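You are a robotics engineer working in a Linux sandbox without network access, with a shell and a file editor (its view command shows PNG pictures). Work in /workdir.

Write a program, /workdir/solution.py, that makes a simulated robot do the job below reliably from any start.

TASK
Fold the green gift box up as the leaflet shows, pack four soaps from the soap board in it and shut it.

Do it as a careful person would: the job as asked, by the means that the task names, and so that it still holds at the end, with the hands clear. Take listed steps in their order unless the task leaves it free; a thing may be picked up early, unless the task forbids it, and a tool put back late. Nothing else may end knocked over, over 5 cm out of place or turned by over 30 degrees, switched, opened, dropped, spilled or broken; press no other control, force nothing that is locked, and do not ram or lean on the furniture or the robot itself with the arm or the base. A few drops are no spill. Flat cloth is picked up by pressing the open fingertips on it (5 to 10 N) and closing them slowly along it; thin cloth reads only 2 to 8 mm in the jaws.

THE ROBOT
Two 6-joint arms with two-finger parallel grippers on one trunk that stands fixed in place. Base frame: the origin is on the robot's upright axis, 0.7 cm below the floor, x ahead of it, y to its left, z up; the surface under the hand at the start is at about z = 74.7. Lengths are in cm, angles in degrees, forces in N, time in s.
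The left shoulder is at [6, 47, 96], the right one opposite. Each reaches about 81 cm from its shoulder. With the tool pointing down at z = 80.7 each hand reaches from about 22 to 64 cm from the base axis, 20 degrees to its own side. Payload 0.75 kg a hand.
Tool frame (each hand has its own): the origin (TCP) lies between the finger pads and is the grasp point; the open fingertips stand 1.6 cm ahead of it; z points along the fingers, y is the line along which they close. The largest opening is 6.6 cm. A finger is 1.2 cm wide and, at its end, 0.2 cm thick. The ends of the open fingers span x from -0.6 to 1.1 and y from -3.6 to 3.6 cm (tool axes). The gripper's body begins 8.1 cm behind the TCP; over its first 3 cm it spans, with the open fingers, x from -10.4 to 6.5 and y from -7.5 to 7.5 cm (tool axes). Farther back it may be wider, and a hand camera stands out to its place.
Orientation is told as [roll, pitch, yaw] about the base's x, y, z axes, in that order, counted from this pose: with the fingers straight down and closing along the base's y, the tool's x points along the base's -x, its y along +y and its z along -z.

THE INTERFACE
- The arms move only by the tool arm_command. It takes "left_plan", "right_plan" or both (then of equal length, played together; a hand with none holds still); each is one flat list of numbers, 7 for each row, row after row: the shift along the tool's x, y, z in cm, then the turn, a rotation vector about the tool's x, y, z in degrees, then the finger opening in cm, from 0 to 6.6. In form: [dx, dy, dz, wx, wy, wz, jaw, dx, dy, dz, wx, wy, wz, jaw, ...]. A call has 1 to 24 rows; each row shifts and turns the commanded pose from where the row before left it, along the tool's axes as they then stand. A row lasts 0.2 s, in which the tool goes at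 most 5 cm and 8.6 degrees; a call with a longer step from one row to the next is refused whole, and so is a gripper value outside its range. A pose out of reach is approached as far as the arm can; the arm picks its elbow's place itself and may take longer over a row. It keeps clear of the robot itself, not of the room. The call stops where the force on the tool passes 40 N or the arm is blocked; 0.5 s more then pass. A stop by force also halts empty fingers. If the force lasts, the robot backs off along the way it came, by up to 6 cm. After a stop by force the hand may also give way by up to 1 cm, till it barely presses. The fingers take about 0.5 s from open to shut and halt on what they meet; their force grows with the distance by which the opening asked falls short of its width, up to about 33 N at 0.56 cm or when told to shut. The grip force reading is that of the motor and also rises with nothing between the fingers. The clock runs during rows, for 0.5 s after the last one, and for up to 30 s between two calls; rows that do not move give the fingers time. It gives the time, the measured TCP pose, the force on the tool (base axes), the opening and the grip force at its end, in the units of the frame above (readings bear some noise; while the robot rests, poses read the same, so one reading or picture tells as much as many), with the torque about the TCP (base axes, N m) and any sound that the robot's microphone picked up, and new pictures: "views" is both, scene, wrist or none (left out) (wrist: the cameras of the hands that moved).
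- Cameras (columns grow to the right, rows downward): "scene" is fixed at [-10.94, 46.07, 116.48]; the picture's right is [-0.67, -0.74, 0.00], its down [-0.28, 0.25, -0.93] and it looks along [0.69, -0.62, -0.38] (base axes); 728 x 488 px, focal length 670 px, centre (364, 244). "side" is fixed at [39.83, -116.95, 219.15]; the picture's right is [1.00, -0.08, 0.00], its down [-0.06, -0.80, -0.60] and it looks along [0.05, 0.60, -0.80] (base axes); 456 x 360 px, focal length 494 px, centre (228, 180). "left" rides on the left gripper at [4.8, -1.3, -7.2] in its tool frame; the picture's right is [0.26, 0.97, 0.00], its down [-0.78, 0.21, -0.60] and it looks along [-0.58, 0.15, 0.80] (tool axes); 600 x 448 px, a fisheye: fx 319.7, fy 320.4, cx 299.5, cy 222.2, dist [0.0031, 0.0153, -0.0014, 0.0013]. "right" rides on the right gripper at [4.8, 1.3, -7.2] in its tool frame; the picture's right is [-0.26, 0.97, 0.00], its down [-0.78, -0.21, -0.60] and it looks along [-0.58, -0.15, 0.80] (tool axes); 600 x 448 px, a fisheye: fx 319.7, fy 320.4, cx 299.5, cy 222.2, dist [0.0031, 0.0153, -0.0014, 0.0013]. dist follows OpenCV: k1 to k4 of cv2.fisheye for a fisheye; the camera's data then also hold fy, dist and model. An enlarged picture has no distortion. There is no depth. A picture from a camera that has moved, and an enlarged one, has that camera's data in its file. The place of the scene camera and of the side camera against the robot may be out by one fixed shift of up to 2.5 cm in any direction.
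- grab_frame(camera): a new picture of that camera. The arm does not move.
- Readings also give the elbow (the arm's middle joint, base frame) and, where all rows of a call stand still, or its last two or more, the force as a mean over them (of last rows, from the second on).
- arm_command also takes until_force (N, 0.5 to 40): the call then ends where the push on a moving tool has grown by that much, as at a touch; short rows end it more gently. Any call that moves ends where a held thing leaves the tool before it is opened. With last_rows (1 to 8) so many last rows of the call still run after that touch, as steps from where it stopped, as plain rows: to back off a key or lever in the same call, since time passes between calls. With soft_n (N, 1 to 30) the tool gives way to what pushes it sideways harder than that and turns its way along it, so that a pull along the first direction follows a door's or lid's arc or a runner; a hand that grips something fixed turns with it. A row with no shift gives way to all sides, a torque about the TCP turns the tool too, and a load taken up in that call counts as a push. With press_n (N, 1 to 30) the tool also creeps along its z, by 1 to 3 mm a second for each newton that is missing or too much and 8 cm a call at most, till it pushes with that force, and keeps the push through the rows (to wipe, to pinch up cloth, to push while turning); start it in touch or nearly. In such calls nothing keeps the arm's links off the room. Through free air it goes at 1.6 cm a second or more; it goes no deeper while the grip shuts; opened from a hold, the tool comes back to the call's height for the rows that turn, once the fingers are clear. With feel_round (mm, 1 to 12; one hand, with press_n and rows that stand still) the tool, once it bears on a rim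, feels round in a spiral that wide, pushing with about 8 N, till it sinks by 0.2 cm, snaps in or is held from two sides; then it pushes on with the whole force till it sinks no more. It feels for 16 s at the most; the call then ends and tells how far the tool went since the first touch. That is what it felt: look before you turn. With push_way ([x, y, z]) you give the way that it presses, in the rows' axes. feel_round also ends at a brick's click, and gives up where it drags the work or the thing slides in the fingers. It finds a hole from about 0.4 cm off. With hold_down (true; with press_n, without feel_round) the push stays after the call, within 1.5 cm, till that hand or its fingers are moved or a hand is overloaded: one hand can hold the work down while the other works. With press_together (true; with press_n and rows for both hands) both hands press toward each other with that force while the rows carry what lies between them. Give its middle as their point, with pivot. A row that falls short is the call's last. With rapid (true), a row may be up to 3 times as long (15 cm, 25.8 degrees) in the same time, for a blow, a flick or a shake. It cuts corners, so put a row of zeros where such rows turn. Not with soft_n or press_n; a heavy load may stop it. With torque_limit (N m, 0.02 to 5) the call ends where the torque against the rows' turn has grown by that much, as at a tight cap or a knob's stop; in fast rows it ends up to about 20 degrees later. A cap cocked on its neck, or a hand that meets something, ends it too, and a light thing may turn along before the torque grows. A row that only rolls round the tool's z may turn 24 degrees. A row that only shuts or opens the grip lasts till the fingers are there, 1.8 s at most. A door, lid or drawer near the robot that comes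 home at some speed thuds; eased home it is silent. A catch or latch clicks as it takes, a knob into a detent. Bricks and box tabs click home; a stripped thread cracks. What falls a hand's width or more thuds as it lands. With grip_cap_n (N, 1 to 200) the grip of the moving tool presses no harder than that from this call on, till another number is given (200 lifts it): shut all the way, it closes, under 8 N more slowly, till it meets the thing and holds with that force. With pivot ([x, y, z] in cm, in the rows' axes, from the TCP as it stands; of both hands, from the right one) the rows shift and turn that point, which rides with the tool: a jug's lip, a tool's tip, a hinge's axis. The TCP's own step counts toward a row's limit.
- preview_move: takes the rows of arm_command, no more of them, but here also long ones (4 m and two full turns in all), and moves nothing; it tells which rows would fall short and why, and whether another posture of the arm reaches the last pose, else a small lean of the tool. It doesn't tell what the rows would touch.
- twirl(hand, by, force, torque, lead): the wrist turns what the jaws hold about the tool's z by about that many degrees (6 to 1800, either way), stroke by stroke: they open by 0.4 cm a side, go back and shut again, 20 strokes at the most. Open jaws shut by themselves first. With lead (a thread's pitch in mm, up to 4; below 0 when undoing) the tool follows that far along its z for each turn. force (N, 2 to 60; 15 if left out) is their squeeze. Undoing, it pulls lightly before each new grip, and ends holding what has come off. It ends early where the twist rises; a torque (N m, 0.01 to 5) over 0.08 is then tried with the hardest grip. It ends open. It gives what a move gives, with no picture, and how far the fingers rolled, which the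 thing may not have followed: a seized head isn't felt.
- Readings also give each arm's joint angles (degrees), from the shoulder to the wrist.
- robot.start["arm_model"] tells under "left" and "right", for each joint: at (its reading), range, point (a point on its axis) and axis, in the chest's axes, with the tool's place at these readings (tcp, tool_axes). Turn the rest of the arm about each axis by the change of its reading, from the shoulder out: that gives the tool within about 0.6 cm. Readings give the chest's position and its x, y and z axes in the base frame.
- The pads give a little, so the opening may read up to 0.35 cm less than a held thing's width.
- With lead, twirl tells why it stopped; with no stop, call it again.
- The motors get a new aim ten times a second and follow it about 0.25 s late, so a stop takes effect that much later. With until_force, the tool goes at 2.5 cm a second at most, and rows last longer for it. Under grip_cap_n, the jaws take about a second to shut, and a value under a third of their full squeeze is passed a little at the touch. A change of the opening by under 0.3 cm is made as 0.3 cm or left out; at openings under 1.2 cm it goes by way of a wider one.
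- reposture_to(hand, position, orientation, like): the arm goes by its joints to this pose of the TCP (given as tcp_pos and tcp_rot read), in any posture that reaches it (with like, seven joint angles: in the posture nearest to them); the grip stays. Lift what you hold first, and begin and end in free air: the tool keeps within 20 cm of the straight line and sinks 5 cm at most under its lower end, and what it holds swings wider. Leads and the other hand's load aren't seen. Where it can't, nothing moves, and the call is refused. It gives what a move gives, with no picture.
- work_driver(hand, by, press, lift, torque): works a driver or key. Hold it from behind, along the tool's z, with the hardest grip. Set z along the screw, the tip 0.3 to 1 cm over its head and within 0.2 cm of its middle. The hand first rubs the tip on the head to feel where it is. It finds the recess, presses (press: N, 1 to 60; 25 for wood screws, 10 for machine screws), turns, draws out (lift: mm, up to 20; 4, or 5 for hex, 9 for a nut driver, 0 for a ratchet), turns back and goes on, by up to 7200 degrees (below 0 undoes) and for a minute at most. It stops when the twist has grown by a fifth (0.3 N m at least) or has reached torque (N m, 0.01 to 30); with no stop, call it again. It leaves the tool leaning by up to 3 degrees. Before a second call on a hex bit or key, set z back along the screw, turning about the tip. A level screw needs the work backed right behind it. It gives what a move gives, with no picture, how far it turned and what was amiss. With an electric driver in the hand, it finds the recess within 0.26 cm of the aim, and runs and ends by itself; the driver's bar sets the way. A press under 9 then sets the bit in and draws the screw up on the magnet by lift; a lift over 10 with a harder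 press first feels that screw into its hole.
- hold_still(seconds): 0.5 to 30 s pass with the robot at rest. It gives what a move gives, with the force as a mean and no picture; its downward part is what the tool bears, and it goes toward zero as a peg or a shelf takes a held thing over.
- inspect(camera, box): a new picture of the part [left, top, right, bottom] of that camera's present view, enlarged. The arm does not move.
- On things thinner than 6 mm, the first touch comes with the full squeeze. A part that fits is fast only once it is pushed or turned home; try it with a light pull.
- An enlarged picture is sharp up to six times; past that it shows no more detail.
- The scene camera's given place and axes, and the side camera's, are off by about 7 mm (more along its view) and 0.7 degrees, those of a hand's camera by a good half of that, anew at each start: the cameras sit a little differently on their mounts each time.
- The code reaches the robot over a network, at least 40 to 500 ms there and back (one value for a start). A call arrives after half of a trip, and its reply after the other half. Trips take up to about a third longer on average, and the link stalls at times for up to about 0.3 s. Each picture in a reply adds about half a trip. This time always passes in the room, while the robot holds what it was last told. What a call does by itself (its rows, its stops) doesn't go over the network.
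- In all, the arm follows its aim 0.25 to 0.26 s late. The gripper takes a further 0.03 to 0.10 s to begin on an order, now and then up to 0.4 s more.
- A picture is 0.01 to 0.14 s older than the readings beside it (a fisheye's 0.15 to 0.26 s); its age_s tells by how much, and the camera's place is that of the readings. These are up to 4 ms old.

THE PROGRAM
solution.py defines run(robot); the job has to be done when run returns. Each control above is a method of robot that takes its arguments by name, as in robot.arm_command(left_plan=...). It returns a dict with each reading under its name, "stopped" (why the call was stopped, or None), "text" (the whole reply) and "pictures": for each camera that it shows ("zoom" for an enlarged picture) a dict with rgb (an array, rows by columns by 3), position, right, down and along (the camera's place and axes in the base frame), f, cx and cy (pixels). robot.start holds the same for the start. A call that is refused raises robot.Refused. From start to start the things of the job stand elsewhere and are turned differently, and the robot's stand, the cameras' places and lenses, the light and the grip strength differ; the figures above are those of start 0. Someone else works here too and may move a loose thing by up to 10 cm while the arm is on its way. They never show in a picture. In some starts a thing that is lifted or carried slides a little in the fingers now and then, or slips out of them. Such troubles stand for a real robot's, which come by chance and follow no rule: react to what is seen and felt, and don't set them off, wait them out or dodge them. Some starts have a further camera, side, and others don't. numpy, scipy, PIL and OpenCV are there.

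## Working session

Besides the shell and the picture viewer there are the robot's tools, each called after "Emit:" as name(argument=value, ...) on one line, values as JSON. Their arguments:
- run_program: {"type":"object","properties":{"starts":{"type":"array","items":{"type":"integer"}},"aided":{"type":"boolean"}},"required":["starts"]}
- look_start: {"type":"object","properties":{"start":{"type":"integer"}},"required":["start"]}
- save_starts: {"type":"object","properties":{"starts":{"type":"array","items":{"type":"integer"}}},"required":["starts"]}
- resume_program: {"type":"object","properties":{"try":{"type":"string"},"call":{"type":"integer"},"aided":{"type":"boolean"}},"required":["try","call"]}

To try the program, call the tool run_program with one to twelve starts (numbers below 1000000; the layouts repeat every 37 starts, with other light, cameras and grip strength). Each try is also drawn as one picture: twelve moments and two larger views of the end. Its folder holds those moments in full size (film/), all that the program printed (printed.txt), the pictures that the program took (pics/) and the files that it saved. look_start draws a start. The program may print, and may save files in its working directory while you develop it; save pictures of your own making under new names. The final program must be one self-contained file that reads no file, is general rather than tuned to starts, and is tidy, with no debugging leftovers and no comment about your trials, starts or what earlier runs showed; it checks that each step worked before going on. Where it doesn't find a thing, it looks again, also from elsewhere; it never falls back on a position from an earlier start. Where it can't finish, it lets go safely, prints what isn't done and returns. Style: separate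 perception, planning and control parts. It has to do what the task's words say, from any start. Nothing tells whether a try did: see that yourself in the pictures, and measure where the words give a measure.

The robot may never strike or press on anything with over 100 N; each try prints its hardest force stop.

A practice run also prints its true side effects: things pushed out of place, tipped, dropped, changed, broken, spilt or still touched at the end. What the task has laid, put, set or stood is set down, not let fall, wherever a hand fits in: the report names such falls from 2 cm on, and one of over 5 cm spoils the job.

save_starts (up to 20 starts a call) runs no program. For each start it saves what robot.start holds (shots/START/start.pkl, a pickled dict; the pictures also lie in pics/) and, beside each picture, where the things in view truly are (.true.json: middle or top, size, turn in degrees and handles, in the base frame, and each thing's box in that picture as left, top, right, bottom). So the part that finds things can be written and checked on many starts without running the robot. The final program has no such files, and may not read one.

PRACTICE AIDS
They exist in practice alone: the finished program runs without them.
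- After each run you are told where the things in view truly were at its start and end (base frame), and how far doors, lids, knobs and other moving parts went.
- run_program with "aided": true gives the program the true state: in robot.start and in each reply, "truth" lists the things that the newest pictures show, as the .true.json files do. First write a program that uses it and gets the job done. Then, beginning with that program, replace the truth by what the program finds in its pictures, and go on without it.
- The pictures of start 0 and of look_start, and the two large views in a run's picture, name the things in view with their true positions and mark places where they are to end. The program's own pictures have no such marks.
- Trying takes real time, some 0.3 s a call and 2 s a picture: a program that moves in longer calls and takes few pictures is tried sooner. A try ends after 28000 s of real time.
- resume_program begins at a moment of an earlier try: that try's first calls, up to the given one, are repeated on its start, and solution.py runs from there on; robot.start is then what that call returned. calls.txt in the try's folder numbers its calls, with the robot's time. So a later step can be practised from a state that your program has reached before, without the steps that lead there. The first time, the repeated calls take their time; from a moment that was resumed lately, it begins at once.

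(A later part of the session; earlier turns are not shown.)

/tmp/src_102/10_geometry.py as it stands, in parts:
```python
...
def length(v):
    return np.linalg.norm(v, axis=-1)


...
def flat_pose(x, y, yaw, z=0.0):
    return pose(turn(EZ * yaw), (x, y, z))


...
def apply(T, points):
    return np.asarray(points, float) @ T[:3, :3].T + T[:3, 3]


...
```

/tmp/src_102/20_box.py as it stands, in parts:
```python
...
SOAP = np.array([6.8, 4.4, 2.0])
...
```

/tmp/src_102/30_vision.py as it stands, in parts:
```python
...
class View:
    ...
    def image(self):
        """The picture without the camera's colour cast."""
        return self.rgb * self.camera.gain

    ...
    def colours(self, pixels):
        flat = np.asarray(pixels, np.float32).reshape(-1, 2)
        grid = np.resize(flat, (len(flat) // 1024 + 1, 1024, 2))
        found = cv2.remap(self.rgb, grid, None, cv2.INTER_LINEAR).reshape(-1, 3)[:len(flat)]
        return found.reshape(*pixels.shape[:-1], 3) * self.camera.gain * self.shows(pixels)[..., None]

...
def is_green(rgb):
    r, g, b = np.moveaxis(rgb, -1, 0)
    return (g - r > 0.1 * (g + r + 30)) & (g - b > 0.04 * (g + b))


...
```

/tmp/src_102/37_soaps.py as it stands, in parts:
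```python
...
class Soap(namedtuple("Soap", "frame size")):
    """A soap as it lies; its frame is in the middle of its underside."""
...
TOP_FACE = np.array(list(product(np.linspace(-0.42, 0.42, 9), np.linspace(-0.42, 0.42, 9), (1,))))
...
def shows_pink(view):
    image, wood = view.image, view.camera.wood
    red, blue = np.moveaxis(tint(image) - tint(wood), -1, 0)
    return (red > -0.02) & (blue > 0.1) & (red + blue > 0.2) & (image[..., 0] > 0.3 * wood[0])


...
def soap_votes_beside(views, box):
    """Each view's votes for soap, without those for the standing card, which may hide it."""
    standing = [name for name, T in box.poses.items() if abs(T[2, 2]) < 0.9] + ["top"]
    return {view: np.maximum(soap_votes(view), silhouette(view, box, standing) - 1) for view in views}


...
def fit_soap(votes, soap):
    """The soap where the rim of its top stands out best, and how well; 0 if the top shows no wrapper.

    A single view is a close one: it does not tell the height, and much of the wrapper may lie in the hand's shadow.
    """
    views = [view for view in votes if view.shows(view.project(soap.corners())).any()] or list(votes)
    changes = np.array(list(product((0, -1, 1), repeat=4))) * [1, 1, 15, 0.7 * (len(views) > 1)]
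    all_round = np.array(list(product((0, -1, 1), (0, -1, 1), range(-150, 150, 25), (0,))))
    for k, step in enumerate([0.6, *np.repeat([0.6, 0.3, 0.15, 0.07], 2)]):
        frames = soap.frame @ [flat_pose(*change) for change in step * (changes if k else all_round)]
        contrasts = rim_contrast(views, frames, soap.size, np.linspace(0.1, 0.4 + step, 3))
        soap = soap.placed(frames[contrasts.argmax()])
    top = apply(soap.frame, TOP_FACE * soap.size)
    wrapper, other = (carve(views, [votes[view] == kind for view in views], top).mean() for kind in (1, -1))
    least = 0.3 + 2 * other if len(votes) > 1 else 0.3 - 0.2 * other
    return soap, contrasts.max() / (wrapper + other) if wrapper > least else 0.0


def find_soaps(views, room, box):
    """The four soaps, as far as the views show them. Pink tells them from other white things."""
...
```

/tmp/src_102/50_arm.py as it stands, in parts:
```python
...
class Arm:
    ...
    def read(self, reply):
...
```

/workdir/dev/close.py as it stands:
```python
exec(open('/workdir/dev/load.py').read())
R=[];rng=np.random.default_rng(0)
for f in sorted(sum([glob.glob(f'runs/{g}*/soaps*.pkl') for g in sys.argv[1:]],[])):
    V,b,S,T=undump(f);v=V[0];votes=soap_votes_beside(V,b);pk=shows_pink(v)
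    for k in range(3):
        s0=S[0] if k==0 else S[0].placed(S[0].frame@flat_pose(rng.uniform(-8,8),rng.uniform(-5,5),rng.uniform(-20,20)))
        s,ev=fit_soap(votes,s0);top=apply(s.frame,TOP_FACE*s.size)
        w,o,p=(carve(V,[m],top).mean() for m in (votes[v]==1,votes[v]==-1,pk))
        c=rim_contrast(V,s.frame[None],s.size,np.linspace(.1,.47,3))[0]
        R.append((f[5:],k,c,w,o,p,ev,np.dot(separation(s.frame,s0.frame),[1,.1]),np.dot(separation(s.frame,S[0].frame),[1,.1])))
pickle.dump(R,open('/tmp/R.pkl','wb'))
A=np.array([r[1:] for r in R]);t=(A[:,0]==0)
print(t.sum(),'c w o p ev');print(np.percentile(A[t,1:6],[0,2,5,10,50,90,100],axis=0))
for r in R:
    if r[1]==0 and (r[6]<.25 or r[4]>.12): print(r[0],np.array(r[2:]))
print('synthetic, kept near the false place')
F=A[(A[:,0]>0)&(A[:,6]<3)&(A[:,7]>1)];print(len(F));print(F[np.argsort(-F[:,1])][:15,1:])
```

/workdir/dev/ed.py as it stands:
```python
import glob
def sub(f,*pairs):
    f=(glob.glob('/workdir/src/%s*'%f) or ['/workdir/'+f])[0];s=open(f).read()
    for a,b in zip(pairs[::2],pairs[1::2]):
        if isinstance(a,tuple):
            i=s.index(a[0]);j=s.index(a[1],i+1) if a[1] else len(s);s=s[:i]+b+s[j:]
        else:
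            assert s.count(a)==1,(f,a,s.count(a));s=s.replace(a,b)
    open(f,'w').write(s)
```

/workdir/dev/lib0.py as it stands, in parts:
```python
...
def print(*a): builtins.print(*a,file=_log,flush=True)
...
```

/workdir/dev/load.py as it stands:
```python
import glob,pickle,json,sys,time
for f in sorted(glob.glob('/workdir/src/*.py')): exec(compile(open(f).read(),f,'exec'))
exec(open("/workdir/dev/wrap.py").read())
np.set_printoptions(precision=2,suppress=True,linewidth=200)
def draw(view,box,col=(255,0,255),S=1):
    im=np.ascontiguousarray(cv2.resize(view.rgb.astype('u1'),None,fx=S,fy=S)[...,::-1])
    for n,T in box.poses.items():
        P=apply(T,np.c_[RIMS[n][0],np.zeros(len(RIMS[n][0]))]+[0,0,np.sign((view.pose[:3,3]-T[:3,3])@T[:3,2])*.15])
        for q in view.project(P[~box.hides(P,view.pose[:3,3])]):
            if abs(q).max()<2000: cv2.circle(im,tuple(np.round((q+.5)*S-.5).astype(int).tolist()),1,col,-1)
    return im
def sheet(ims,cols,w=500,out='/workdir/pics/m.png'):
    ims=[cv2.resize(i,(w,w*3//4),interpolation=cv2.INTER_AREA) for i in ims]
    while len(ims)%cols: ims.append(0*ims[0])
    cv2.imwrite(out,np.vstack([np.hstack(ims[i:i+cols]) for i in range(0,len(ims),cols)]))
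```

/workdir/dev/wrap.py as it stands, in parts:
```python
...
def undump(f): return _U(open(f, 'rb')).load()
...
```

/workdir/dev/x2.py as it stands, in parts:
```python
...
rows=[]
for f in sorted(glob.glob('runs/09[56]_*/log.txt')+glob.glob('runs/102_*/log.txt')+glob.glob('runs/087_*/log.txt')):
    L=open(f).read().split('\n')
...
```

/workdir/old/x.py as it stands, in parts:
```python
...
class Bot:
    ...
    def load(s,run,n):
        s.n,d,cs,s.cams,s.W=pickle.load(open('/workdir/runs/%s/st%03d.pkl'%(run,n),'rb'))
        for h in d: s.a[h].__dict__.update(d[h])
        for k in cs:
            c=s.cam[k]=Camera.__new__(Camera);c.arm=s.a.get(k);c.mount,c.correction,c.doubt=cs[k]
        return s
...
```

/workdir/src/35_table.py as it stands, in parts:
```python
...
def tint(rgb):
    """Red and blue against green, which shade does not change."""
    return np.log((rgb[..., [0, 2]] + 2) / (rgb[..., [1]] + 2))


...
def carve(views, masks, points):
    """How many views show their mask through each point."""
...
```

```bash
cd /workdir && export OMP_NUM_THREADS=1 OPENBLAS_NUM_THREADS=1 && python3 - <<'P'
import pickle,numpy as np
np.set_printoptions(precision=2,suppress=True,linewidth=200,floatmode='fixed')
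O=pickle.load(open('/tmp/col2.pkl','rb'))
rows=[]
for k,D in O.items():
    t=D['txt'];t=t[t[:,0]>np.median(t[:,0])];l=D['lab'];b=D['board']
    G=lambda x:x[:,2]/np.exp(x[:,0])
    rows.append((np.median(t[:,0]+t[:,1]),k[9:],np.r_[np.median(t[:,:2],0),np.median(l[:,:2],0),np.percentile(D['wood'][:,:2].sum(1),98),np.percentile(l[:,2],10),np.percentile(G(l),10),np.median(b[:,2]) if len(b) else 0,np.median(G(b)) if len(b) else 0]))
rows.sort(key=lambda r:r[0]);print('txt red,blue | lab red,blue | wood mag98 | lab R10 G10 | board R50 G50')
for r in rows[:10]+rows[-2:]: print(r[1].rjust(4),r[2])
A=np.array([r[2] for r in rows]);print(np.nanpercentile(A,[0,10,50,90,100],axis=0))
P
python3 - <<'P'
import sys;sys.path.insert(0,'dev')
from ed import sub
sub('37',"""    white = ((tint(image) - tint(wood))[..., 1] > 0.12 - 0.06 * framed) & (image[..., 0] > (0.92 - 0.42 * framed) * wood[0])
""","""    pale = (tint(image) - tint(wood)) @ [-1, 1] > 0.1 - 0.03 * framed
    white = pale & ~is_green(image) & (image[..., 0] > (0.92 - 0.42 * framed) * wood[0])
""")
P
timeout 550 python3 dev/close.py 103 102 | cut -c1-130
```

```text
txt red,blue | lab red,blue | wood mag98 | lab R10 G10 | board R50 G50
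 120 [-0.01  0.22 -0.16  0.12  0.03  1.04  1.26  0.00  0.00]
 107 [ 0.05  0.18 -0.21  0.13  0.03  1.29  1.55  0.60  0.75]
 138 [ 0.13  0.13 -0.14  0.12  0.02  1.15  1.29  0.59  0.71]
  78 [ 0.11  0.19 -0.13  0.16  0.03  1.08  1.19  0.60  0.74]
  93 [ 0.12  0.18 -0.15  0.15  0.04  1.10  1.24  0.55  0.69]
  75 [ 0.10  0.19 -0.14  0.13  0.02  1.34  1.54  0.75  0.92]
  88 [ 0.05  0.25 -0.12  0.24  0.04  1.06  1.13  0.68  0.75]
  78 [ 0.11  0.19 -0.13  0.16  0.03  1.07  1.22  0.57  0.71]
  89 [ 0.12  0.20 -0.15  0.21  0.02  1.14  1.33  0.65  0.82]
  94 [ 0.12  0.25 -0.11  0.18  0.04  1.31  1.48  0.54  0.68]
  80 [ 0.28  0.50 -0.09  0.43  0.08  1.05  1.12  0.54  0.63]
  84 [ 0.28  0.53 -0.02  0.40  0.08  1.47  1.50  0.58  0.68]
[[-0.01  0.13 -0.22  0.06  0.02  0.93  0.99  0.00  0.00]
 [ 0.11  0.19 -0.16  0.13  0.02  0.99  1.08  0.00  0.00]
 [ 0.19  0.32 -0.10  0.25  0.03  1.16  1.29  0.57  0.70]
 [ 0.25  0.44 -0.05  0.38  0.06  1.36  1.52  0.70  0.83]
 [ 0.28  0.53 -0.02  0.43  0.12  1.61  1.76  0.76  0.92]]
394 c w o p ev
[[0.08 0.   0.   0.   0.  ]
 [0.26 0.34 0.   0.04 0.26]
 [0.31 0.78 0.   0.07 0.31]
 [0.35 0.98 0.   0.1  0.35]
 [0.39 1.   0.   0.33 0.39]
 [0.4  1.   0.01 0.41 0.4 ]
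 [0.4  1.   1.   0.73 0.4 ]]
102_start100/soaps0989.pkl [0.09 0.   0.81 0.   0.   2.76 2.76]
102_start108/soaps0892.pkl [0.08 0.   1.   0.   0.   0.62 0.62]
102_start110/soaps0791.pkl [0.11 0.   1.   0.   0.   9.04 9.04]
102_start127/soaps0943.pkl [0.12 0.   1.   0.   0.   2.84 2.84]
102_start93/soaps0894.pkl [0.36 0.8  0.2  0.15 0.36 0.   0.  ]
102_start93/soaps0907.pkl [0.37 0.73 0.27 0.12 0.37 0.   0.  ]
102_start93/soaps0928.pkl [0.37 0.62 0.38 0.2  0.37 0.   0.  ]
102_start93/soaps0959.pkl [0.36 0.6  0.4  0.17 0.36 0.   0.  ]
102_start93/soaps0970.pkl [0.38 0.85 0.15 0.12 0.38 0.18 0.18]
102_start93/soaps1005.pkl [0.37 0.8  0.2  0.1  0.37 0.   0.  ]
103_start107/soaps0859.pkl [0.09 0.35 0.57 0.05 0.1  0.67 0.67]
103_start112/soaps0855.pkl [0.08 0.   1.   0.   0.   0.13 0.13]
103_start138/soaps0997.pkl [0.36 0.65 0.35 0.05 0.36 0.   0.  ]
103_start138/soaps1072.pkl [0.37 0.36 0.64 0.05 0.37 0.   0.  ]
103_start138/soaps1145.pkl [0.36 0.3  0.7  0.09 0.36 0.   0.  ]
103_start138/soaps1218.pkl [0.36 0.36 0.64 0.05 0.36 0.   0.  ]
103_start138/soaps1295.pkl [0.35 0.7  0.3  0.02 0.35 0.   0.  ]
103_start138/soaps1370.pkl [0.36 0.75 0.25 0.05 0.36 0.   0.  ]
103_start138/soaps1446.pkl [0.33 0.22 0.78 0.04 0.33 0.   0.  ]
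103_start138/soaps1525.pkl [0.36 0.85 0.15 0.07 0.36 0.   0.  ]
103_start138/soaps1605.pkl [0.35 0.64 0.36 0.05 0.35 0.   0.  ]
103_start138/soaps1679.pkl [0.36 0.42 0.58 0.09 0.36 0.   0.  ]
103_start138/soaps1753.pkl [0.33 0.4  0.6  0.02 0.33 0.   0.  ]
103_start138/soaps1825.pkl [0.39 0.86 0.14 0.06 0.39 0.   0.  ]
103_start138/soaps1827.pkl [0.33 0.79 0.21 0.07 0.33 0.02 0.02]
103_start146/soaps0898.pkl [0.11 0.   1.   0.   0.   0.11 0.11]
synthetic, kept near the false place
136
[[0.25 0.95 0.05 0.28 0.25 2.49 1.1 ]
 [0.19 0.42 0.57 0.14 0.2  1.92 5.15]
 [0.19 0.67 0.33 0.21 0.19 1.96 1.51]
 [0.18 0.67 0.16 0.27 0.22 2.97 2.32]
 [0.17 0.56 0.44 0.27 0.17 2.83 3.2 ]
 [0.17 0.56 0.44 0.31 0.17 2.76 3.2 ]
 [0.17 0.77 0.2  0.38 0.17 0.76 2.01]
 [0.17 0.47 0.53 0.12 0.17 2.18 2.78]
 [0.16 0.67 0.   0.26 0.25 0.9  2.59]
 [0.16 0.67 0.31 0.36 0.17 0.92 2.29]
 [0.16 0.67 0.33 0.3  0.16 1.55 2.21]
 [0.16 0.88 0.12 0.49 0.16 2.79 2.33]
 [0.16 0.67 0.25 0.23 0.18 2.33 2.28]
 [0.16 0.64 0.36 0.21 0.16 2.12 3.11]
 [0.16 0.56 0.44 0.22 0.16 2.58 3.26]]
```

```bash
cd /workdir && export OMP_NUM_THREADS=1 OPENBLAS_NUM_THREADS=1 && python3 - <<'P'
import sys;sys.path.insert(0,'dev')
from ed import sub
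s=open('src/37_soaps.py').read()
assert 'pale =' in s
if 'least = 0.3 + 2' in s:
    sub('37',"""    least = 0.3 + 2 * other if len(votes) > 1 else 0.3 - 0.2 * other
""","""    least = 0.3 + 2 * other if len(votes) > 1 else 0.3 - other
""","it does not tell the height, and much of the wrapper may lie in the hand's shadow.","it does not tell the height, nor, in the hand's shadow, the colours.")
P
cat > dev/svall.py <<'P'
exec(open('/workdir/dev/load.py').read())
part=int(sys.argv[1]);R=[]
ds=sorted(sum([glob.glob(f'runs/{g}_*') for g in sys.argv[2:]],[]))[part::2]
for d in ds:
    fs=sorted(glob.glob(d+'/sv*.pkl'))
    for f in fs[:1]+fs[1:][-1:]:
        V,box,room,truth=undump(f);S=find_soaps(V,room,box);votes=soap_votes_beside(V,box);pk=[shows_pink(v) for v in V];o=[]
        for t in truth:
            s=Soap(flat_pose(*t['centre'][:2],t['yaw'],t['centre'][2]-1),SOAP);top=apply(s.frame,TOP_FACE*s.size)
            w,ot=(carve(V,[votes[v]==k for v in V],top).mean() for k in(1,-1));p=carve(V,pk,top).mean()
            o.append((min([length(x.frame[:3,3]-s.frame[:3,3]) for x in S]+[9]),w,ot/w,p/w))
        o=np.array(o);false=sum(min(length(x.frame[:2,3]-t['centre'][:2]) for t in truth)>1.5 for x in S)
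        print(f[5:],len(S),'false',false,'err %.1f w %.1f o/w %.2f p/w %.2f'%(o[:,0].max(),o[:,1].min(),o[:,2].max(),o[:,3].min()),flush=True)
P
(timeout 560 python3 dev/svall.py 0 103 102 096 095 > /tmp/sv0.txt 2>&1 &); timeout 560 python3 dev/svall.py 1 103 102 096 095 > /tmp/sv1.txt 2>&1; sleep 10; cat /tmp/sv0.txt /tmp/sv1.txt | wc -l; cat /tmp/sv0.txt /tmp/sv1.txt | awk '$2!=4||$4>0||$6>0.8||$8<2||$10>0.15||$12<0.1'
```

```text
92
095_start78/sv0753.pkl 4 false 0 err 0.2 w 7.4 o/w 0.03 p/w 0.06
095_start78/sv1656.pkl 4 false 0 err 0.3 w 7.1 o/w 0.02 p/w 0.07
095_start94/sv0938.pkl 4 false 0 err 0.1 w 7.0 o/w 0.01 p/w 0.05
096_start78/sv0799.pkl 4 false 0 err 0.2 w 7.7 o/w 0.05 p/w 0.06
096_start78/sv1044.pkl 4 false 0 err 0.2 w 8.7 o/w 0.07 p/w 0.08
096_start87/sv0890.pkl 2 false 0 err 9.0 w 6.1 o/w 0.05 p/w 0.19
096_start87/sv1160.pkl 2 false 0 err 9.0 w 6.3 o/w 0.03 p/w 0.21
096_start89/sv1005.pkl 4 false 0 err 0.3 w 8.7 o/w 0.03 p/w 0.06
096_start89/sv1313.pkl 4 false 0 err 0.4 w 7.8 o/w 0.03 p/w 0.06
102_start108/sv0862.pkl 4 false 0 err 0.2 w 8.0 o/w 0.04 p/w 0.07
102_start108/sv1115.pkl 4 false 0 err 0.2 w 10.2 o/w 0.07 p/w 0.08
102_start93/sv0877.pkl 4 false 0 err 0.4 w 8.0 o/w 0.04 p/w 0.08
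102_start93/sv1065.pkl 4 false 0 err 0.3 w 9.7 o/w 0.11 p/w 0.05
103_start138/sv0975.pkl 4 false 0 err 0.3 w 8.1 o/w 0.01 p/w 0.06
103_start138/sv1901.pkl 4 false 0 err 0.1 w 8.8 o/w 0.06 p/w 0.08
095_start104/sv0798.pkl 4 false 0 err 0.5 w 8.7 o/w 0.02 p/w 0.05
095_start104/sv0986.pkl 4 false 0 err 0.2 w 10.0 o/w 0.04 p/w 0.09
095_start75/sv0871.pkl 4 false 0 err 0.2 w 7.5 o/w 0.01 p/w 0.07
095_start75/sv1052.pkl 4 false 0 err 0.3 w 8.1 o/w 0.01 p/w 0.09
096_start88/sv0835.pkl 4 false 0 err 0.3 w 8.7 o/w 0.09 p/w 0.09
103_start107/sv0822.pkl 4 false 0 err 0.4 w 8.0 o/w 0.08 p/w 0.04
103_start107/sv1127.pkl 4 false 0 err 0.3 w 8.1 o/w 0.01 p/w 0.06
103_start120/sv0807.pkl 4 false 0 err 0.3 w 6.9 o/w 0.03 p/w 0.04
103_start120/sv0994.pkl 4 false 0 err 0.4 w 10.1 o/w 0.03 p/w 0.07
```

```bash
cd /workdir && grep -B4 "RECOVER.*slipped out" runs/0[89]*/log.txt runs/10*/log.txt | grep -v '!!' | grep " at \[\|RECOVER" | sed 's/runs\///; s/\/log.txt//' | grep -v RECOVER | cut -c1-125; echo; for d in runs/103_* runs/102_*; do echo -n "$d "; awk '/STEP 13/{f=1} /STEP 14/{f=0} f' $d/log.txt | grep "gap 4.[0-9]* /0.0" | awk '{for(i=1;i<=NF;i++) if($i=="gap"){g[$2]+=$(i+1);F[$2]+=$(i+3);n[$2]++}} END{for(h in n) printf "%s gap %.2f F %.1f  ",h,g[h]/n[h],F[h]/n[h]; print ""}'; done | head -24
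```

```text
081_start22-  997 l at [ 3.4 33.8  1. ] e [-0.2  0.1 -0.2] F [-4  2  2] gap 6.16 /6.0 0.0 
081_start22-  998 l at [ 3.5 33.7  0.9] e [-0.1  0.  -0.3] F [1 0 2] gap 4.34 /0.0 9.8 
081_start22-  999 l at [ 3.5 33.6  8.2] e [0. 0. 0.] F [ 2 -2  1] gap 1.98 /0.0 0.0 
087_start32-  1080 r at [ 8.  24.7  1.3] e [-0.3 -0.  -0.2] F [-6 -9  3] gap 4.34 /0.0 9.6 
087_start32-  1081 r at [ 7.9 24.4  7.7] e [-0.3 -0.3 -1.3] F [ 0  1 -5] gap 4.34 /0.0 9.4 
087_start32-  1082 r at [ 8.3 18.1  9.6] e [0. 0. 0.] F [-2 -3  0] gap 1.69 /0.0 0.1 
087_start33-  914 l at [-19.   29.2   1.6] e [ 0.1 -0.   0.1] F [ 0 -1  2] gap 5.95 /6.0 0.1 
087_start33-  915 l at [-19.1  29.3   1.4] e [-0.   0.  -0.1] F [ 0 -1  2] gap 4.34 /0.0 9.4 
087_start33-  916 l at [-19.   29.3   8.6] e [0. 0. 0.] F [0 1 0] gap 1.68 /0.0 0.1 
087_start34-  1082 r at [-3.5 -4.9  0.6] e [-0.  -0.1 -0.1] F [-3 -2  2] gap 5.95 /6.0 0.0 B=[ 35.9 -22.1  -0.5]
087_start34-  1083 r at [-3.6 -4.8  0.5] e [-0.1 -0.  -0.3] F [-5 -2  2] gap 4.35 /0.0 9.8 
087_start34-  1084 r at [-3.6 -4.7  7.9] e [0. 0. 0.] F [-1 -1  0] gap 3.22 /0.0 0.0 
090_start37-  945 l at [ 7.8 19.4  1.5] e [-0. -0. -0.] F [ 2 -2  4] gap 6.41 /6.6 0.6 
090_start37-  946 l at [ 7.7 19.4  1.4] e [-0.1 -0.  -0.1] F [-1  3  6] gap 5.14 /0.0 9.3 
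090_start37-  947 l at [ 7.7 19.6  6.1] e [0. 0. 0.] F [ 1 -1  0] gap 2.88 /0.0 0.1 
090_start37-  1085 r at [ 3.3 16.   1.3] e [-0.1 -0.1 -0.2] F [-1 -4  6] gap 6.46 /6.6 0.4 
090_start37-  1086 r at [ 3.4 16.1  1.4] e [ 0.  -0.  -0.2] F [ 4  0 10] gap 5.35 /0.0 10.0 
090_start37-  1087 r at [ 3.1 15.9  5.9] e [0. 0. 0.] F [5 3 0] gap 2.95 /0.0 0.1 
090_start37-  1156 r at [ 2.7 16.   1.4] e [-0.1 -0.1 -0.1] F [-9 -7  6] gap 6.55 /6.6 0.2 
090_start37-  1157 r at [ 2.8 16.   1.4] e [-0.  -0.  -0.1] F [-3 -3  6] gap 5.33 /0.0 9.2 
090_start37-  1158 r at [ 2.6 15.8  5.1] e [0. 0. 0.] F [2 2 0] gap 2.88 /0.0 0.1 
090_start43-  845 r at [-6.  29.8  1.2] e [-0.2 -0.1 -0.3] F [1 0 2] gap 5.86 /6.0 0.0 
090_start43-  846 r at [-6.  29.7  1. ] e [-0.2 -0.2 -0.5] F [-6 -8  2] gap 4.35 /0.0 10.0 
090_start43-  847 r at [-5.9 29.8  7.9] e [0. 0. 0.] F [2 4 0] gap 1.57 /0.0 0.0 
090_start43-  959 l at [16.1 29.4  0.9] e [-0.  -0.1 -0.1] F [ 2 -1  4] gap 6.15 /6.0 0.1 
090_start43-  960 l at [16.1 29.4  0.7] e [-0.1 -0.  -0.3] F [-6  5  3] gap 4.35 /0.0 9.7 
090_start43-  961 l at [16.  29.4  7.7] e [0. 0. 0.] F [-1  1  0] gap 2.26 /0.0 0.1 
096_start89-  1090 r at [-14.9  23.8   1.5] e [0.2 0.  0.1] F [-5 -6  3] gap 5.83 /6.0 0.2 
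096_start89-  1091 r at [-14.8  24.    1.5] e [0.2 0.2 0. ] F [1 2 1] gap 4.34 /0.0 11.2 
096_start89-  1092 r at [-15.   23.7   8.4] e [0. 0. 0.] F [-1 -1 -1] gap 1.98 /0.0 0.1 
102_start103-  839 l at [12.4 25.   1.5] e [ 0.1 -0.   0.1] F [ 3 -3  2] gap 6.38 /6.6 0.0 
102_start103-  840 l at [12.5 25.   1.4] e [0.1 0.  0. ] F [ 2 -2  6] gap 5.0 /0.0 10.2 
102_start103-  841 l at [12.2 25.2  6.2] e [0. 0. 0.] F [-6  2 -2] gap 0.63 /0.0 0.0 
102_start127-  1017 l at [-10.3  11.5   0.6] e [ 0.  -0.2 -0. ] F [-6  7  2] gap 4.55 /0.0 11.2 
102_start127-  1018 l at [-10.6  11.8   7.4] e [-0.3  0.1 -0.8] F [-1  3 -4] gap 4.52 /0.0 0.0 
102_start127-  1019 l at [-10.6  11.9   7.5] e [0. 0. 0.] F [0 0 1] gap 2.61 /0.0 0.0 
102_start127-  1178 r at [-16.1  15.3   0.2] e [ 0.  -0.3 -0.2] F [ 0 -3  2] gap 5.94 /6.0 0.0 
102_start127-  1179 r at [-16.1  15.3   0.1] e [ 0.  -0.3 -0.4] F [ 0 -5  2] gap 4.36 /0.0 10.8 
102_start127-  1180 r at [-16.1  15.3   7.1] e [0. 0. 0.] F [ 0 -6  0] gap 2.08 /0.0 0.0 
103_start138-  1448 l at [ 4.5 21.2  1.3] e [-0.2  0.1 -0.1] F [ 1 -1  3] gap 6.08 /6.0 0.1 
103_start138-  1449 l at [ 4.5 21.2  1.1] e [-0.1  0.2 -0.2] F [-2  3  3] gap 4.34 /0.0 10.6 
103_start138-  1450 l at [ 4.5 21.2  7.9] e [0. 0. 0.] F [ 4 -2  1] gap 1.37 /0.0 0.0 
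103_start138-  1527 l at [ 4.1 21.4  1.1] e [-0.2  0.  -0.1] F [ 2 -1  3] gap 5.99 /6.0 0.1 
103_start138-  1528 l at [ 4.1 21.4  1. ] e [-0.2 -0.  -0.2] F [ 2 -2  3] gap 4.34 /0.0 10.6 
103_start138-  1529 l at [ 4.2 21.3  7.9] e [0. 0. 0.] F [-3  3  0] gap 1.96 /0.0 0.1 
103_start138-  1829 l at [ 4.2 21.5  1.2] e [-0.1  0.1 -0. ] F [ 2 -1  2] gap 6.1 /6.0 0.1 
103_start138-  1830 l at [ 4.3 21.5  1.2] e [-0.   0.  -0.1] F [ 4 -2  6] gap 4.34 /0.0 10.8 
103_start138-  1831 l at [ 4.2 21.7  8.1] e [0. 0. 0.] F [-4  3 -1] gap 1.37 /0.0 0.1 

runs/103_start105 l gap 4.35 F 9.9  r gap 4.35 F 9.8  
runs/103_start107 l gap 4.34 F 10.7  r gap 4.34 F 10.6  
runs/103_start109 l gap 4.37 F 10.7  r gap 4.35 F 10.7  
runs/103_start111 l gap 4.34 F 11.0  r gap 4.34 F 10.7  
runs/103_start112 l gap 4.35 F 9.9  r gap 4.35 F 9.7  
runs/103_start113 l gap 4.37 F 9.8  r gap 4.37 F 9.8  
runs/103_start114 l gap 4.36 F 9.9  r gap 4.36 F 9.7  
runs/103_start120 l gap 4.42 F 10.6  r gap 4.35 F 10.6  
runs/103_start138 l gap 4.34 F 10.7  r gap 4.34 F 10.4  
runs/103_start146 l gap 4.48 F 9.7  r gap 4.44 F 9.8  
runs/103_start97 l gap 4.33 F 12.0  r gap 4.33 F 12.1  
runs/103_start98 l gap 4.35 F 9.8  r gap 4.35 F 9.8  
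runs/102_start100 l gap 4.35 F 10.5  r gap 4.34 F 11.5  
runs/102_start1027 l gap 4.36 F 9.6  r gap 4.36 F 9.6  
runs/102_start103 l gap 4.35 F 10.7  r gap 4.36 F 10.5  
runs/102_start106 r gap 4.35 F 9.8  
runs/102_start108 l gap 4.35 F 11.2  r gap 4.35 F 10.6  
runs/102_start109 l gap 4.37 F 10.7  r gap 4.35 F 10.7  
runs/102_start110 l gap 4.40 F 9.9  r gap 4.36 F 9.9  
runs/102_start124 l gap 4.35 F 11.0  r gap 4.35 F 11.1  
runs/102_start127 l gap 4.38 F 9.8  r gap 4.36 F 10.3  
runs/102_start92 l gap 4.34 F 9.8  r gap 4.34 F 9.8  
runs/102_start93 l gap 4.37 F 9.9  r gap 4.37 F 9.8  
runs/102_start96 l gap 4.34 F 11.6  r gap 4.34 F 11.6  
```

```bash
cd /workdir && grep -B14 -A3 "RECOVER 289" runs/103_start105/log.txt | cut -c1-200; echo; grep -B7 -A1 "RECOVER 487" runs/103_start107/log.txt | cut -c1-200;  echo; grep -B6 -A1 "RECOVER 709" runs/103_start107/log.txt | cut -c1-200; echo;  grep -B6 -A1 "RECOVER 980" runs/103_start98/log.txt | cut -c1-200; cat src/60_driver.py
```

```text
  273 r at [10.4 -0.1 10.9] e [-0.1 -0.1 -0.3] F [-3  0 -3] gap 4.02 /4.0 0.1 
LOOK 276 [ 39.5 -22.6   3.9] [-0.  -0.  -0.1] e--=1(-33) 1s
BEGIN 276 left pin {'point': (-5, 17, 0), 'force': 12, 'lean': 15, 'heading': 100, 'spin': 270}
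  277 r at [-11.6 -22.9  30.2] e [-0.3 -0.2  0.6] F [5 0 4] gap 6.57 /6.6 0.0 B=[ 39.3 -22.7   3.6]
  278 l at [-5.3 17.1  9.1] e [-0.3  0.1 -0.1] F [-4 10  0] gap 0.0 /0.0 26.1 B=[ 39.3 -22.7   3.5]
LOOK 281 [ 39.5 -22.6   3.8] [-0.  -0.  -0.2] e--=1(-33) 0s
  282 l at [-5.2 17.1  1.7] e [-0.1  0.1 -0. ] F [ 1 -2  2] gap 0.0 /0.0 25.3 
  283 l at [-5.2 17.2  0.1] e [-0.2  0.2 -0.1] F [ 0 -2 16] gap 0.0 /0.0 25.3 
  284 l at [-5.3 17.3  0.1] e [-0.3  0.3 -0.1] F [-2  3  9] gap 0.0 /0.0 25.6 B=[ 39.3 -22.7   3.6]
BEGIN 284 right swing_ear {'name': ('ear', -1, -1), 'flip': 1, 'lean': 0}
  285 r at [ -9.1 -11.1  11.2] e [0.3 0.2 0.3] F [3 0 2] gap 4.16 /4.0 0.1 
LOOK 288 [ 39.5 -22.6   3.8] [-0.  -0.  -0.2] e--=1(-33) 1s
289   !! ['stopped in row 7 (right hand): the force on the tool passed its limit at 59 N (the readings are from after the stop); the commanded pose is now the measured one']
  289 r at [ -9.3 -11.2   4.9] e [0. 0. 0.] F [-5 -2 11] gap 4.0 /4.0 2.0 s-=82 in=1 fr=-2 ba=1 e--=-32 B=[ 39.7 -22.4   4.6] tilt=1
RECOVER 289 <run_path>.Upset: the arm was stopped
  290 r at [ -9.2 -11.1   5.3] e [ 0.1  0.  -0.1] F [-2  1 -4] gap 6.59 /6.6 0.0 s-=77 in=0 fr=0 ba=-1 e--=-30 B=[ 39.7 -22.5   4.5] tilt=0
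  291 r at [ -9.1 -11.2  14.4] e [ 0.1 -0.1  0. ] F [-1  1 -5] gap 6.59 /6.6 0.0 
  292 l at [-5.4 17.6  0.4] e [-0.2  0.3 -0.8] F [ 0 -2 -4] gap 1.5 /1.5 0.0 s-=79 ba=0 e--=-28 B=[ 39.5 -21.9   4.3]

  481 r at [6.2 8.8 2.2] e [-0.3  0.9  0.9] F [-13   1  17] gap 0.88 /0.0 8.9 B=[ 38.3 -23.4   5. ]
  483 r at [6.1 8.8 2.2] e [-0.4  0.9  0.9] F [-12   0  17] gap 0.92 /0.0 2.8 to=71 in=109
  485 r at [6.  8.7 2.2] e [-0.5  0.8  0.9] F [-16  -2  18] gap 1.31 /1.3 0.0 to=79 in=100
486   !! ['heard: click, click']
  486 l at [-5.9  6.7  5.2] e [ 0.1  0.9 -0.6] F [  9 -18  28] gap 0.0 /0.0 20.8 s+=89 to=81 fr=89 in=99 B=[ 38.3 -23.4   4.7]
487   !! ['stopped in row 1 (left hand): the force on the tool passed its limit at 42 N (the readings are from after the stop); the commanded pose is now the measured one']
  487 r at [6.  8.8 2.2] e [0. 0. 0.] F [3 1 5] gap 0.85 /0.0 28.1 fr=90 ba=-1 in=100 B=[ 38.2 -23.4   4.4] tilt=1
RECOVER 487 <run_path>.Upset: the arm was stopped
  488 l at [-6.2  7.   6. ] e [-0.3  0.5 -1.6] F [ 3 -8 -4] gap 1.39 /1.5 0.0 to=80 ba=0 B=[ 38.1 -23.3   3.9] tilt=0

  704 l at [-4.3  0.1  0.1] e [-0.3  0.1 -0.1] F [  4 -10  13] gap 0.0 /0.0 21.7 B=[33.8 -9.2  1. ]
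  705 l at [-4.3  0.3  0.1] e [-0.3  0.3 -0.1] F [  8 -20  18] gap 0.0 /0.0 22.1 B=[33.8 -9.   0.6]
BEGIN 705 right raise_back {'s': -1, 'flip': 1, 'lean': 0}
  706 r at [ -6.8 -24.2   9. ] e [ 0.2 -0.1  0.1] F [ 1 -1  4] gap 4.97 /5.0 0.0 B=[33.8 -9.   0.4]
LOOK FAILED
LOOK 709 [33.9 -9.4  0.8] [-0.  -0.2  0.7] 1s
RECOVER 709 <run_path>.Upset: the box is not as expected
  710 l at [-4.6  0.9  0.4] e [-0.2  0.6 -0.9] F [ 4 -7 -3] gap 1.56 /1.5 0.1 B=[33.7 -9.   0.3]

STEP 14 976 shut the lid [] real 3383
PREPARE 976
BEGIN 976 left press_ridge {'u': 4, 'flip': 1, 'lean': 50, 'force': 16}
  977 l at [ 3.6  9.2 12.2] e [-0.4 -0.2 -0.3] F [-3  8  2] gap 0.0 /0.0 25.8 
LOOK FAILED
LOOK 980 [ 37.7 -18.5  10. ] [0.  0.1 0.3] 1s
RECOVER 980 <run_path>.Upset: the box is not as expected
  981 l at [ 3.4 65.2 30.7] e [0.  0.3 0.2] F [ 7 -1  1] gap 6.59 /6.6 0.1 
class Upset(Exception):
    """A motion or a look did not go as planned."""


class Driver:
    """Sends waypoints to the robot and keeps its readings."""

    def __init__(self, robot):
        self.robot = robot
        self.arms = {hand: Arm(robot.start, hand) for hand in HANDS}
        self.cameras = {name: Camera(picture, self.arms.get(name)) for name, picture in robot.start["pictures"].items()}
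        self.clicks, self.carrying = 0, False

    def _note(self, reply):
        for arm in self.arms.values():
            arm.read(reply)
        self.clicks += sum(line.count("click") for line in reply["text"].splitlines() if line.startswith("heard"))
        return reply

    def view(self, name):
        view = View(self.cameras[name], self.robot.grab_frame(camera=name)["pictures"][name])
        view.blot(PLATFORM, 2.5)
        for hand, arm in self.arms.items():
            if hand == name:
                for corners in finger_corners(arm.gap):
                    view.blot_finger(apply(arm.pose, corners))
            else:
                view.blot(arm.kin.skeleton(arm.joints), 6)
                view.blot(hand_skin(Way(arm.pose, arm.gap)), 0.8)
        return view

    def wait(self, seconds):
        self._note(self.robot.hold_still(seconds=seconds))

    def _send(self, rows, grip):
        """Send rows to one hand or both, and tell how many of them were played.

        A stop slackens both arms. Card that gives way in the fingers causes one, too; then the work goes on.
        """
        order = {hand + "_plan": [x for row in rows[hand] for x in row] for hand in rows}
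        holds = {hand: [arm.way] * 2 for hand, arm in self.arms.items() if arm.wrench.any()}
        reply = self._note(self.robot.arm_command(**order, **({"grip_cap_n": grip} if grip else {})))
        text, count = reply["text"], max(map(len, rows.values()))
        last = re.search(r"stopped in row (\d+)|row (\d+): the arm would meet", text)
        played = min(count, int(last[1] or last[2])) if last else count
        for hand, arm in self.arms.items():
            if reply["stopped"]:
                arm.resynchronise()
            elif "out of reach" in text and hand in rows:
                arm.fall_short(count - played)
        shortfall = max(map(float, re.findall(r"short by ([\d.]+) cm", text)), default=0)
        if shortfall > 1.5 or reply["stopped"] and "left the tool" not in text:
            raise Upset("the arm was stopped")
        if reply["stopped"] and self.carrying:
            self.carrying = False
            raise Upset("the soap has slipped out")
        holds = {hand: ways for hand, ways in holds.items() if hand not in rows or played == count}
        if reply["stopped"] and holds:
            self.follow(holds)
        return played

    def set_jaw(self, hand, jaw, grip=None):
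        """Move the fingers alone, and wait until they are there."""
        self.arms[hand].jaw = float(jaw)
        self._send({hand: [[0, 0, 0, 0, 0, 0, float(jaw)]]}, grip)

    def pinch(self, hand, shut=WIDE):
        """Squeeze hard and ease off by degrees, so that the layers between the fingers can slide while they are still shut.

        If they do not shut to the given width, the other hand takes its push off them for a moment.
        """
        arm, other = self.arms[hand], self.arms[other_hand(hand)]
        for grip in (200, 14, 8, 4):
            self.set_jaw(hand, 0, grip)
            self.wait(2)
            if grip == 200 and arm.gap > shut:
                pressing = other.way._replace(wrench=0.65 * other.wrench)
                self.play(other.hand, [Phase([Way(*pressing[:2])] * 2, pause=2), Phase([pressing] * 2, pause=2)])
        self.set_jaw(hand, max(1.3, arm.gap + 0.2), 200)

    def follow(self, paths, step=2.5, grip=None):
        """Take one hand or both through equally many waypoints."""
        samples, last = [], [self.arms[hand].way for hand in paths]
        for ways in zip(*paths.values()):
            changes = [(*separation(a.pose, b.pose), length(a.wrench[:3] - b.wrench[:3])) for a, b in zip(last, ways)]
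            count = int(np.divide(changes, [step, 8, 5]).max()) + 1
            samples += [[between(a, b, k / count) for a, b in zip(last, ways)] for k in range(1, count + 1)]
            last = ways
        while samples:
            rows = {hand: [self.arms[hand].row(ways[k]) for ways in samples[:MOST_ROWS]] for k, hand in enumerate(paths)}
            samples = samples[max(1, self._send(rows, grip)):]

    def move(self, hand, ways, step=2.5, grip=None, touching=True):
        self.follow({hand: ways if touching else ways + ways[-1:] * 2}, step, grip)
        if not touching:
            self.arms[hand].learn()

    def play(self, hand, phases):
        for phase in phases:
            if len(phase.ways) == 1 and max(separation(self.arms[hand].way.pose, phase.ways[0].pose)) < 0.01:
                self.set_jaw(hand, phase.ways[0].jaw, phase.grip)
            else:
                self.move(hand, phase.ways, phase.step, phase.grip, phase.touching)
            if phase.pause:
                self.wait(phase.pause)

    def bear_down(self, hand, force):
        """Adjust a hand's push until it reads about this force, unless it sinks in or nears the force stop."""
        arm = self.arms[hand]
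        for _ in range(4):
            way, missing = arm.way, min(force - arm.force[2], (36 - length(arm.force)) / 2)
            if -3 < missing < 1.5 or not 0 < -way.wrench[2] < 55 or arm.height_above_way() < -1.3:
                break
            more = min(missing + 2 * np.sign(missing), (36 - length(arm.force)) / 2)
            self.move(hand, [pushing(way, -EZ * more)] * 2)

    def accompany(self, hand, phase, goal):
        """Play a phase while the other hand goes evenly to a waypoint."""
        start, count = self.arms[other_hand(hand)].way, len(phase.ways)
        self.follow({hand: phase.ways, other_hand(hand): [between(start, goal, (k + 1) / count) for k in range(count)]}, phase.step)

    def back_off(self, hand):
        """Stop pushing, loosen the fingers and leave along the tool's axis."""
        arm, self.carrying = self.arms[hand], False
        for _ in range(3):
            loose = Way(shift(z=0.5 + 2 * abs(arm.pose[2, 1])) @ arm.pose, WIDE if arm.gap > 0.1 else 1.5)
            with suppress(Upset):
                self.move(hand, [Way(arm.pose, min(WIDE, arm.gap)), loose, loose], 0.2)
                self.move(hand, [withdrawn(raised(loose, 2), 7)], 1.5, touching=False)
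                return
```

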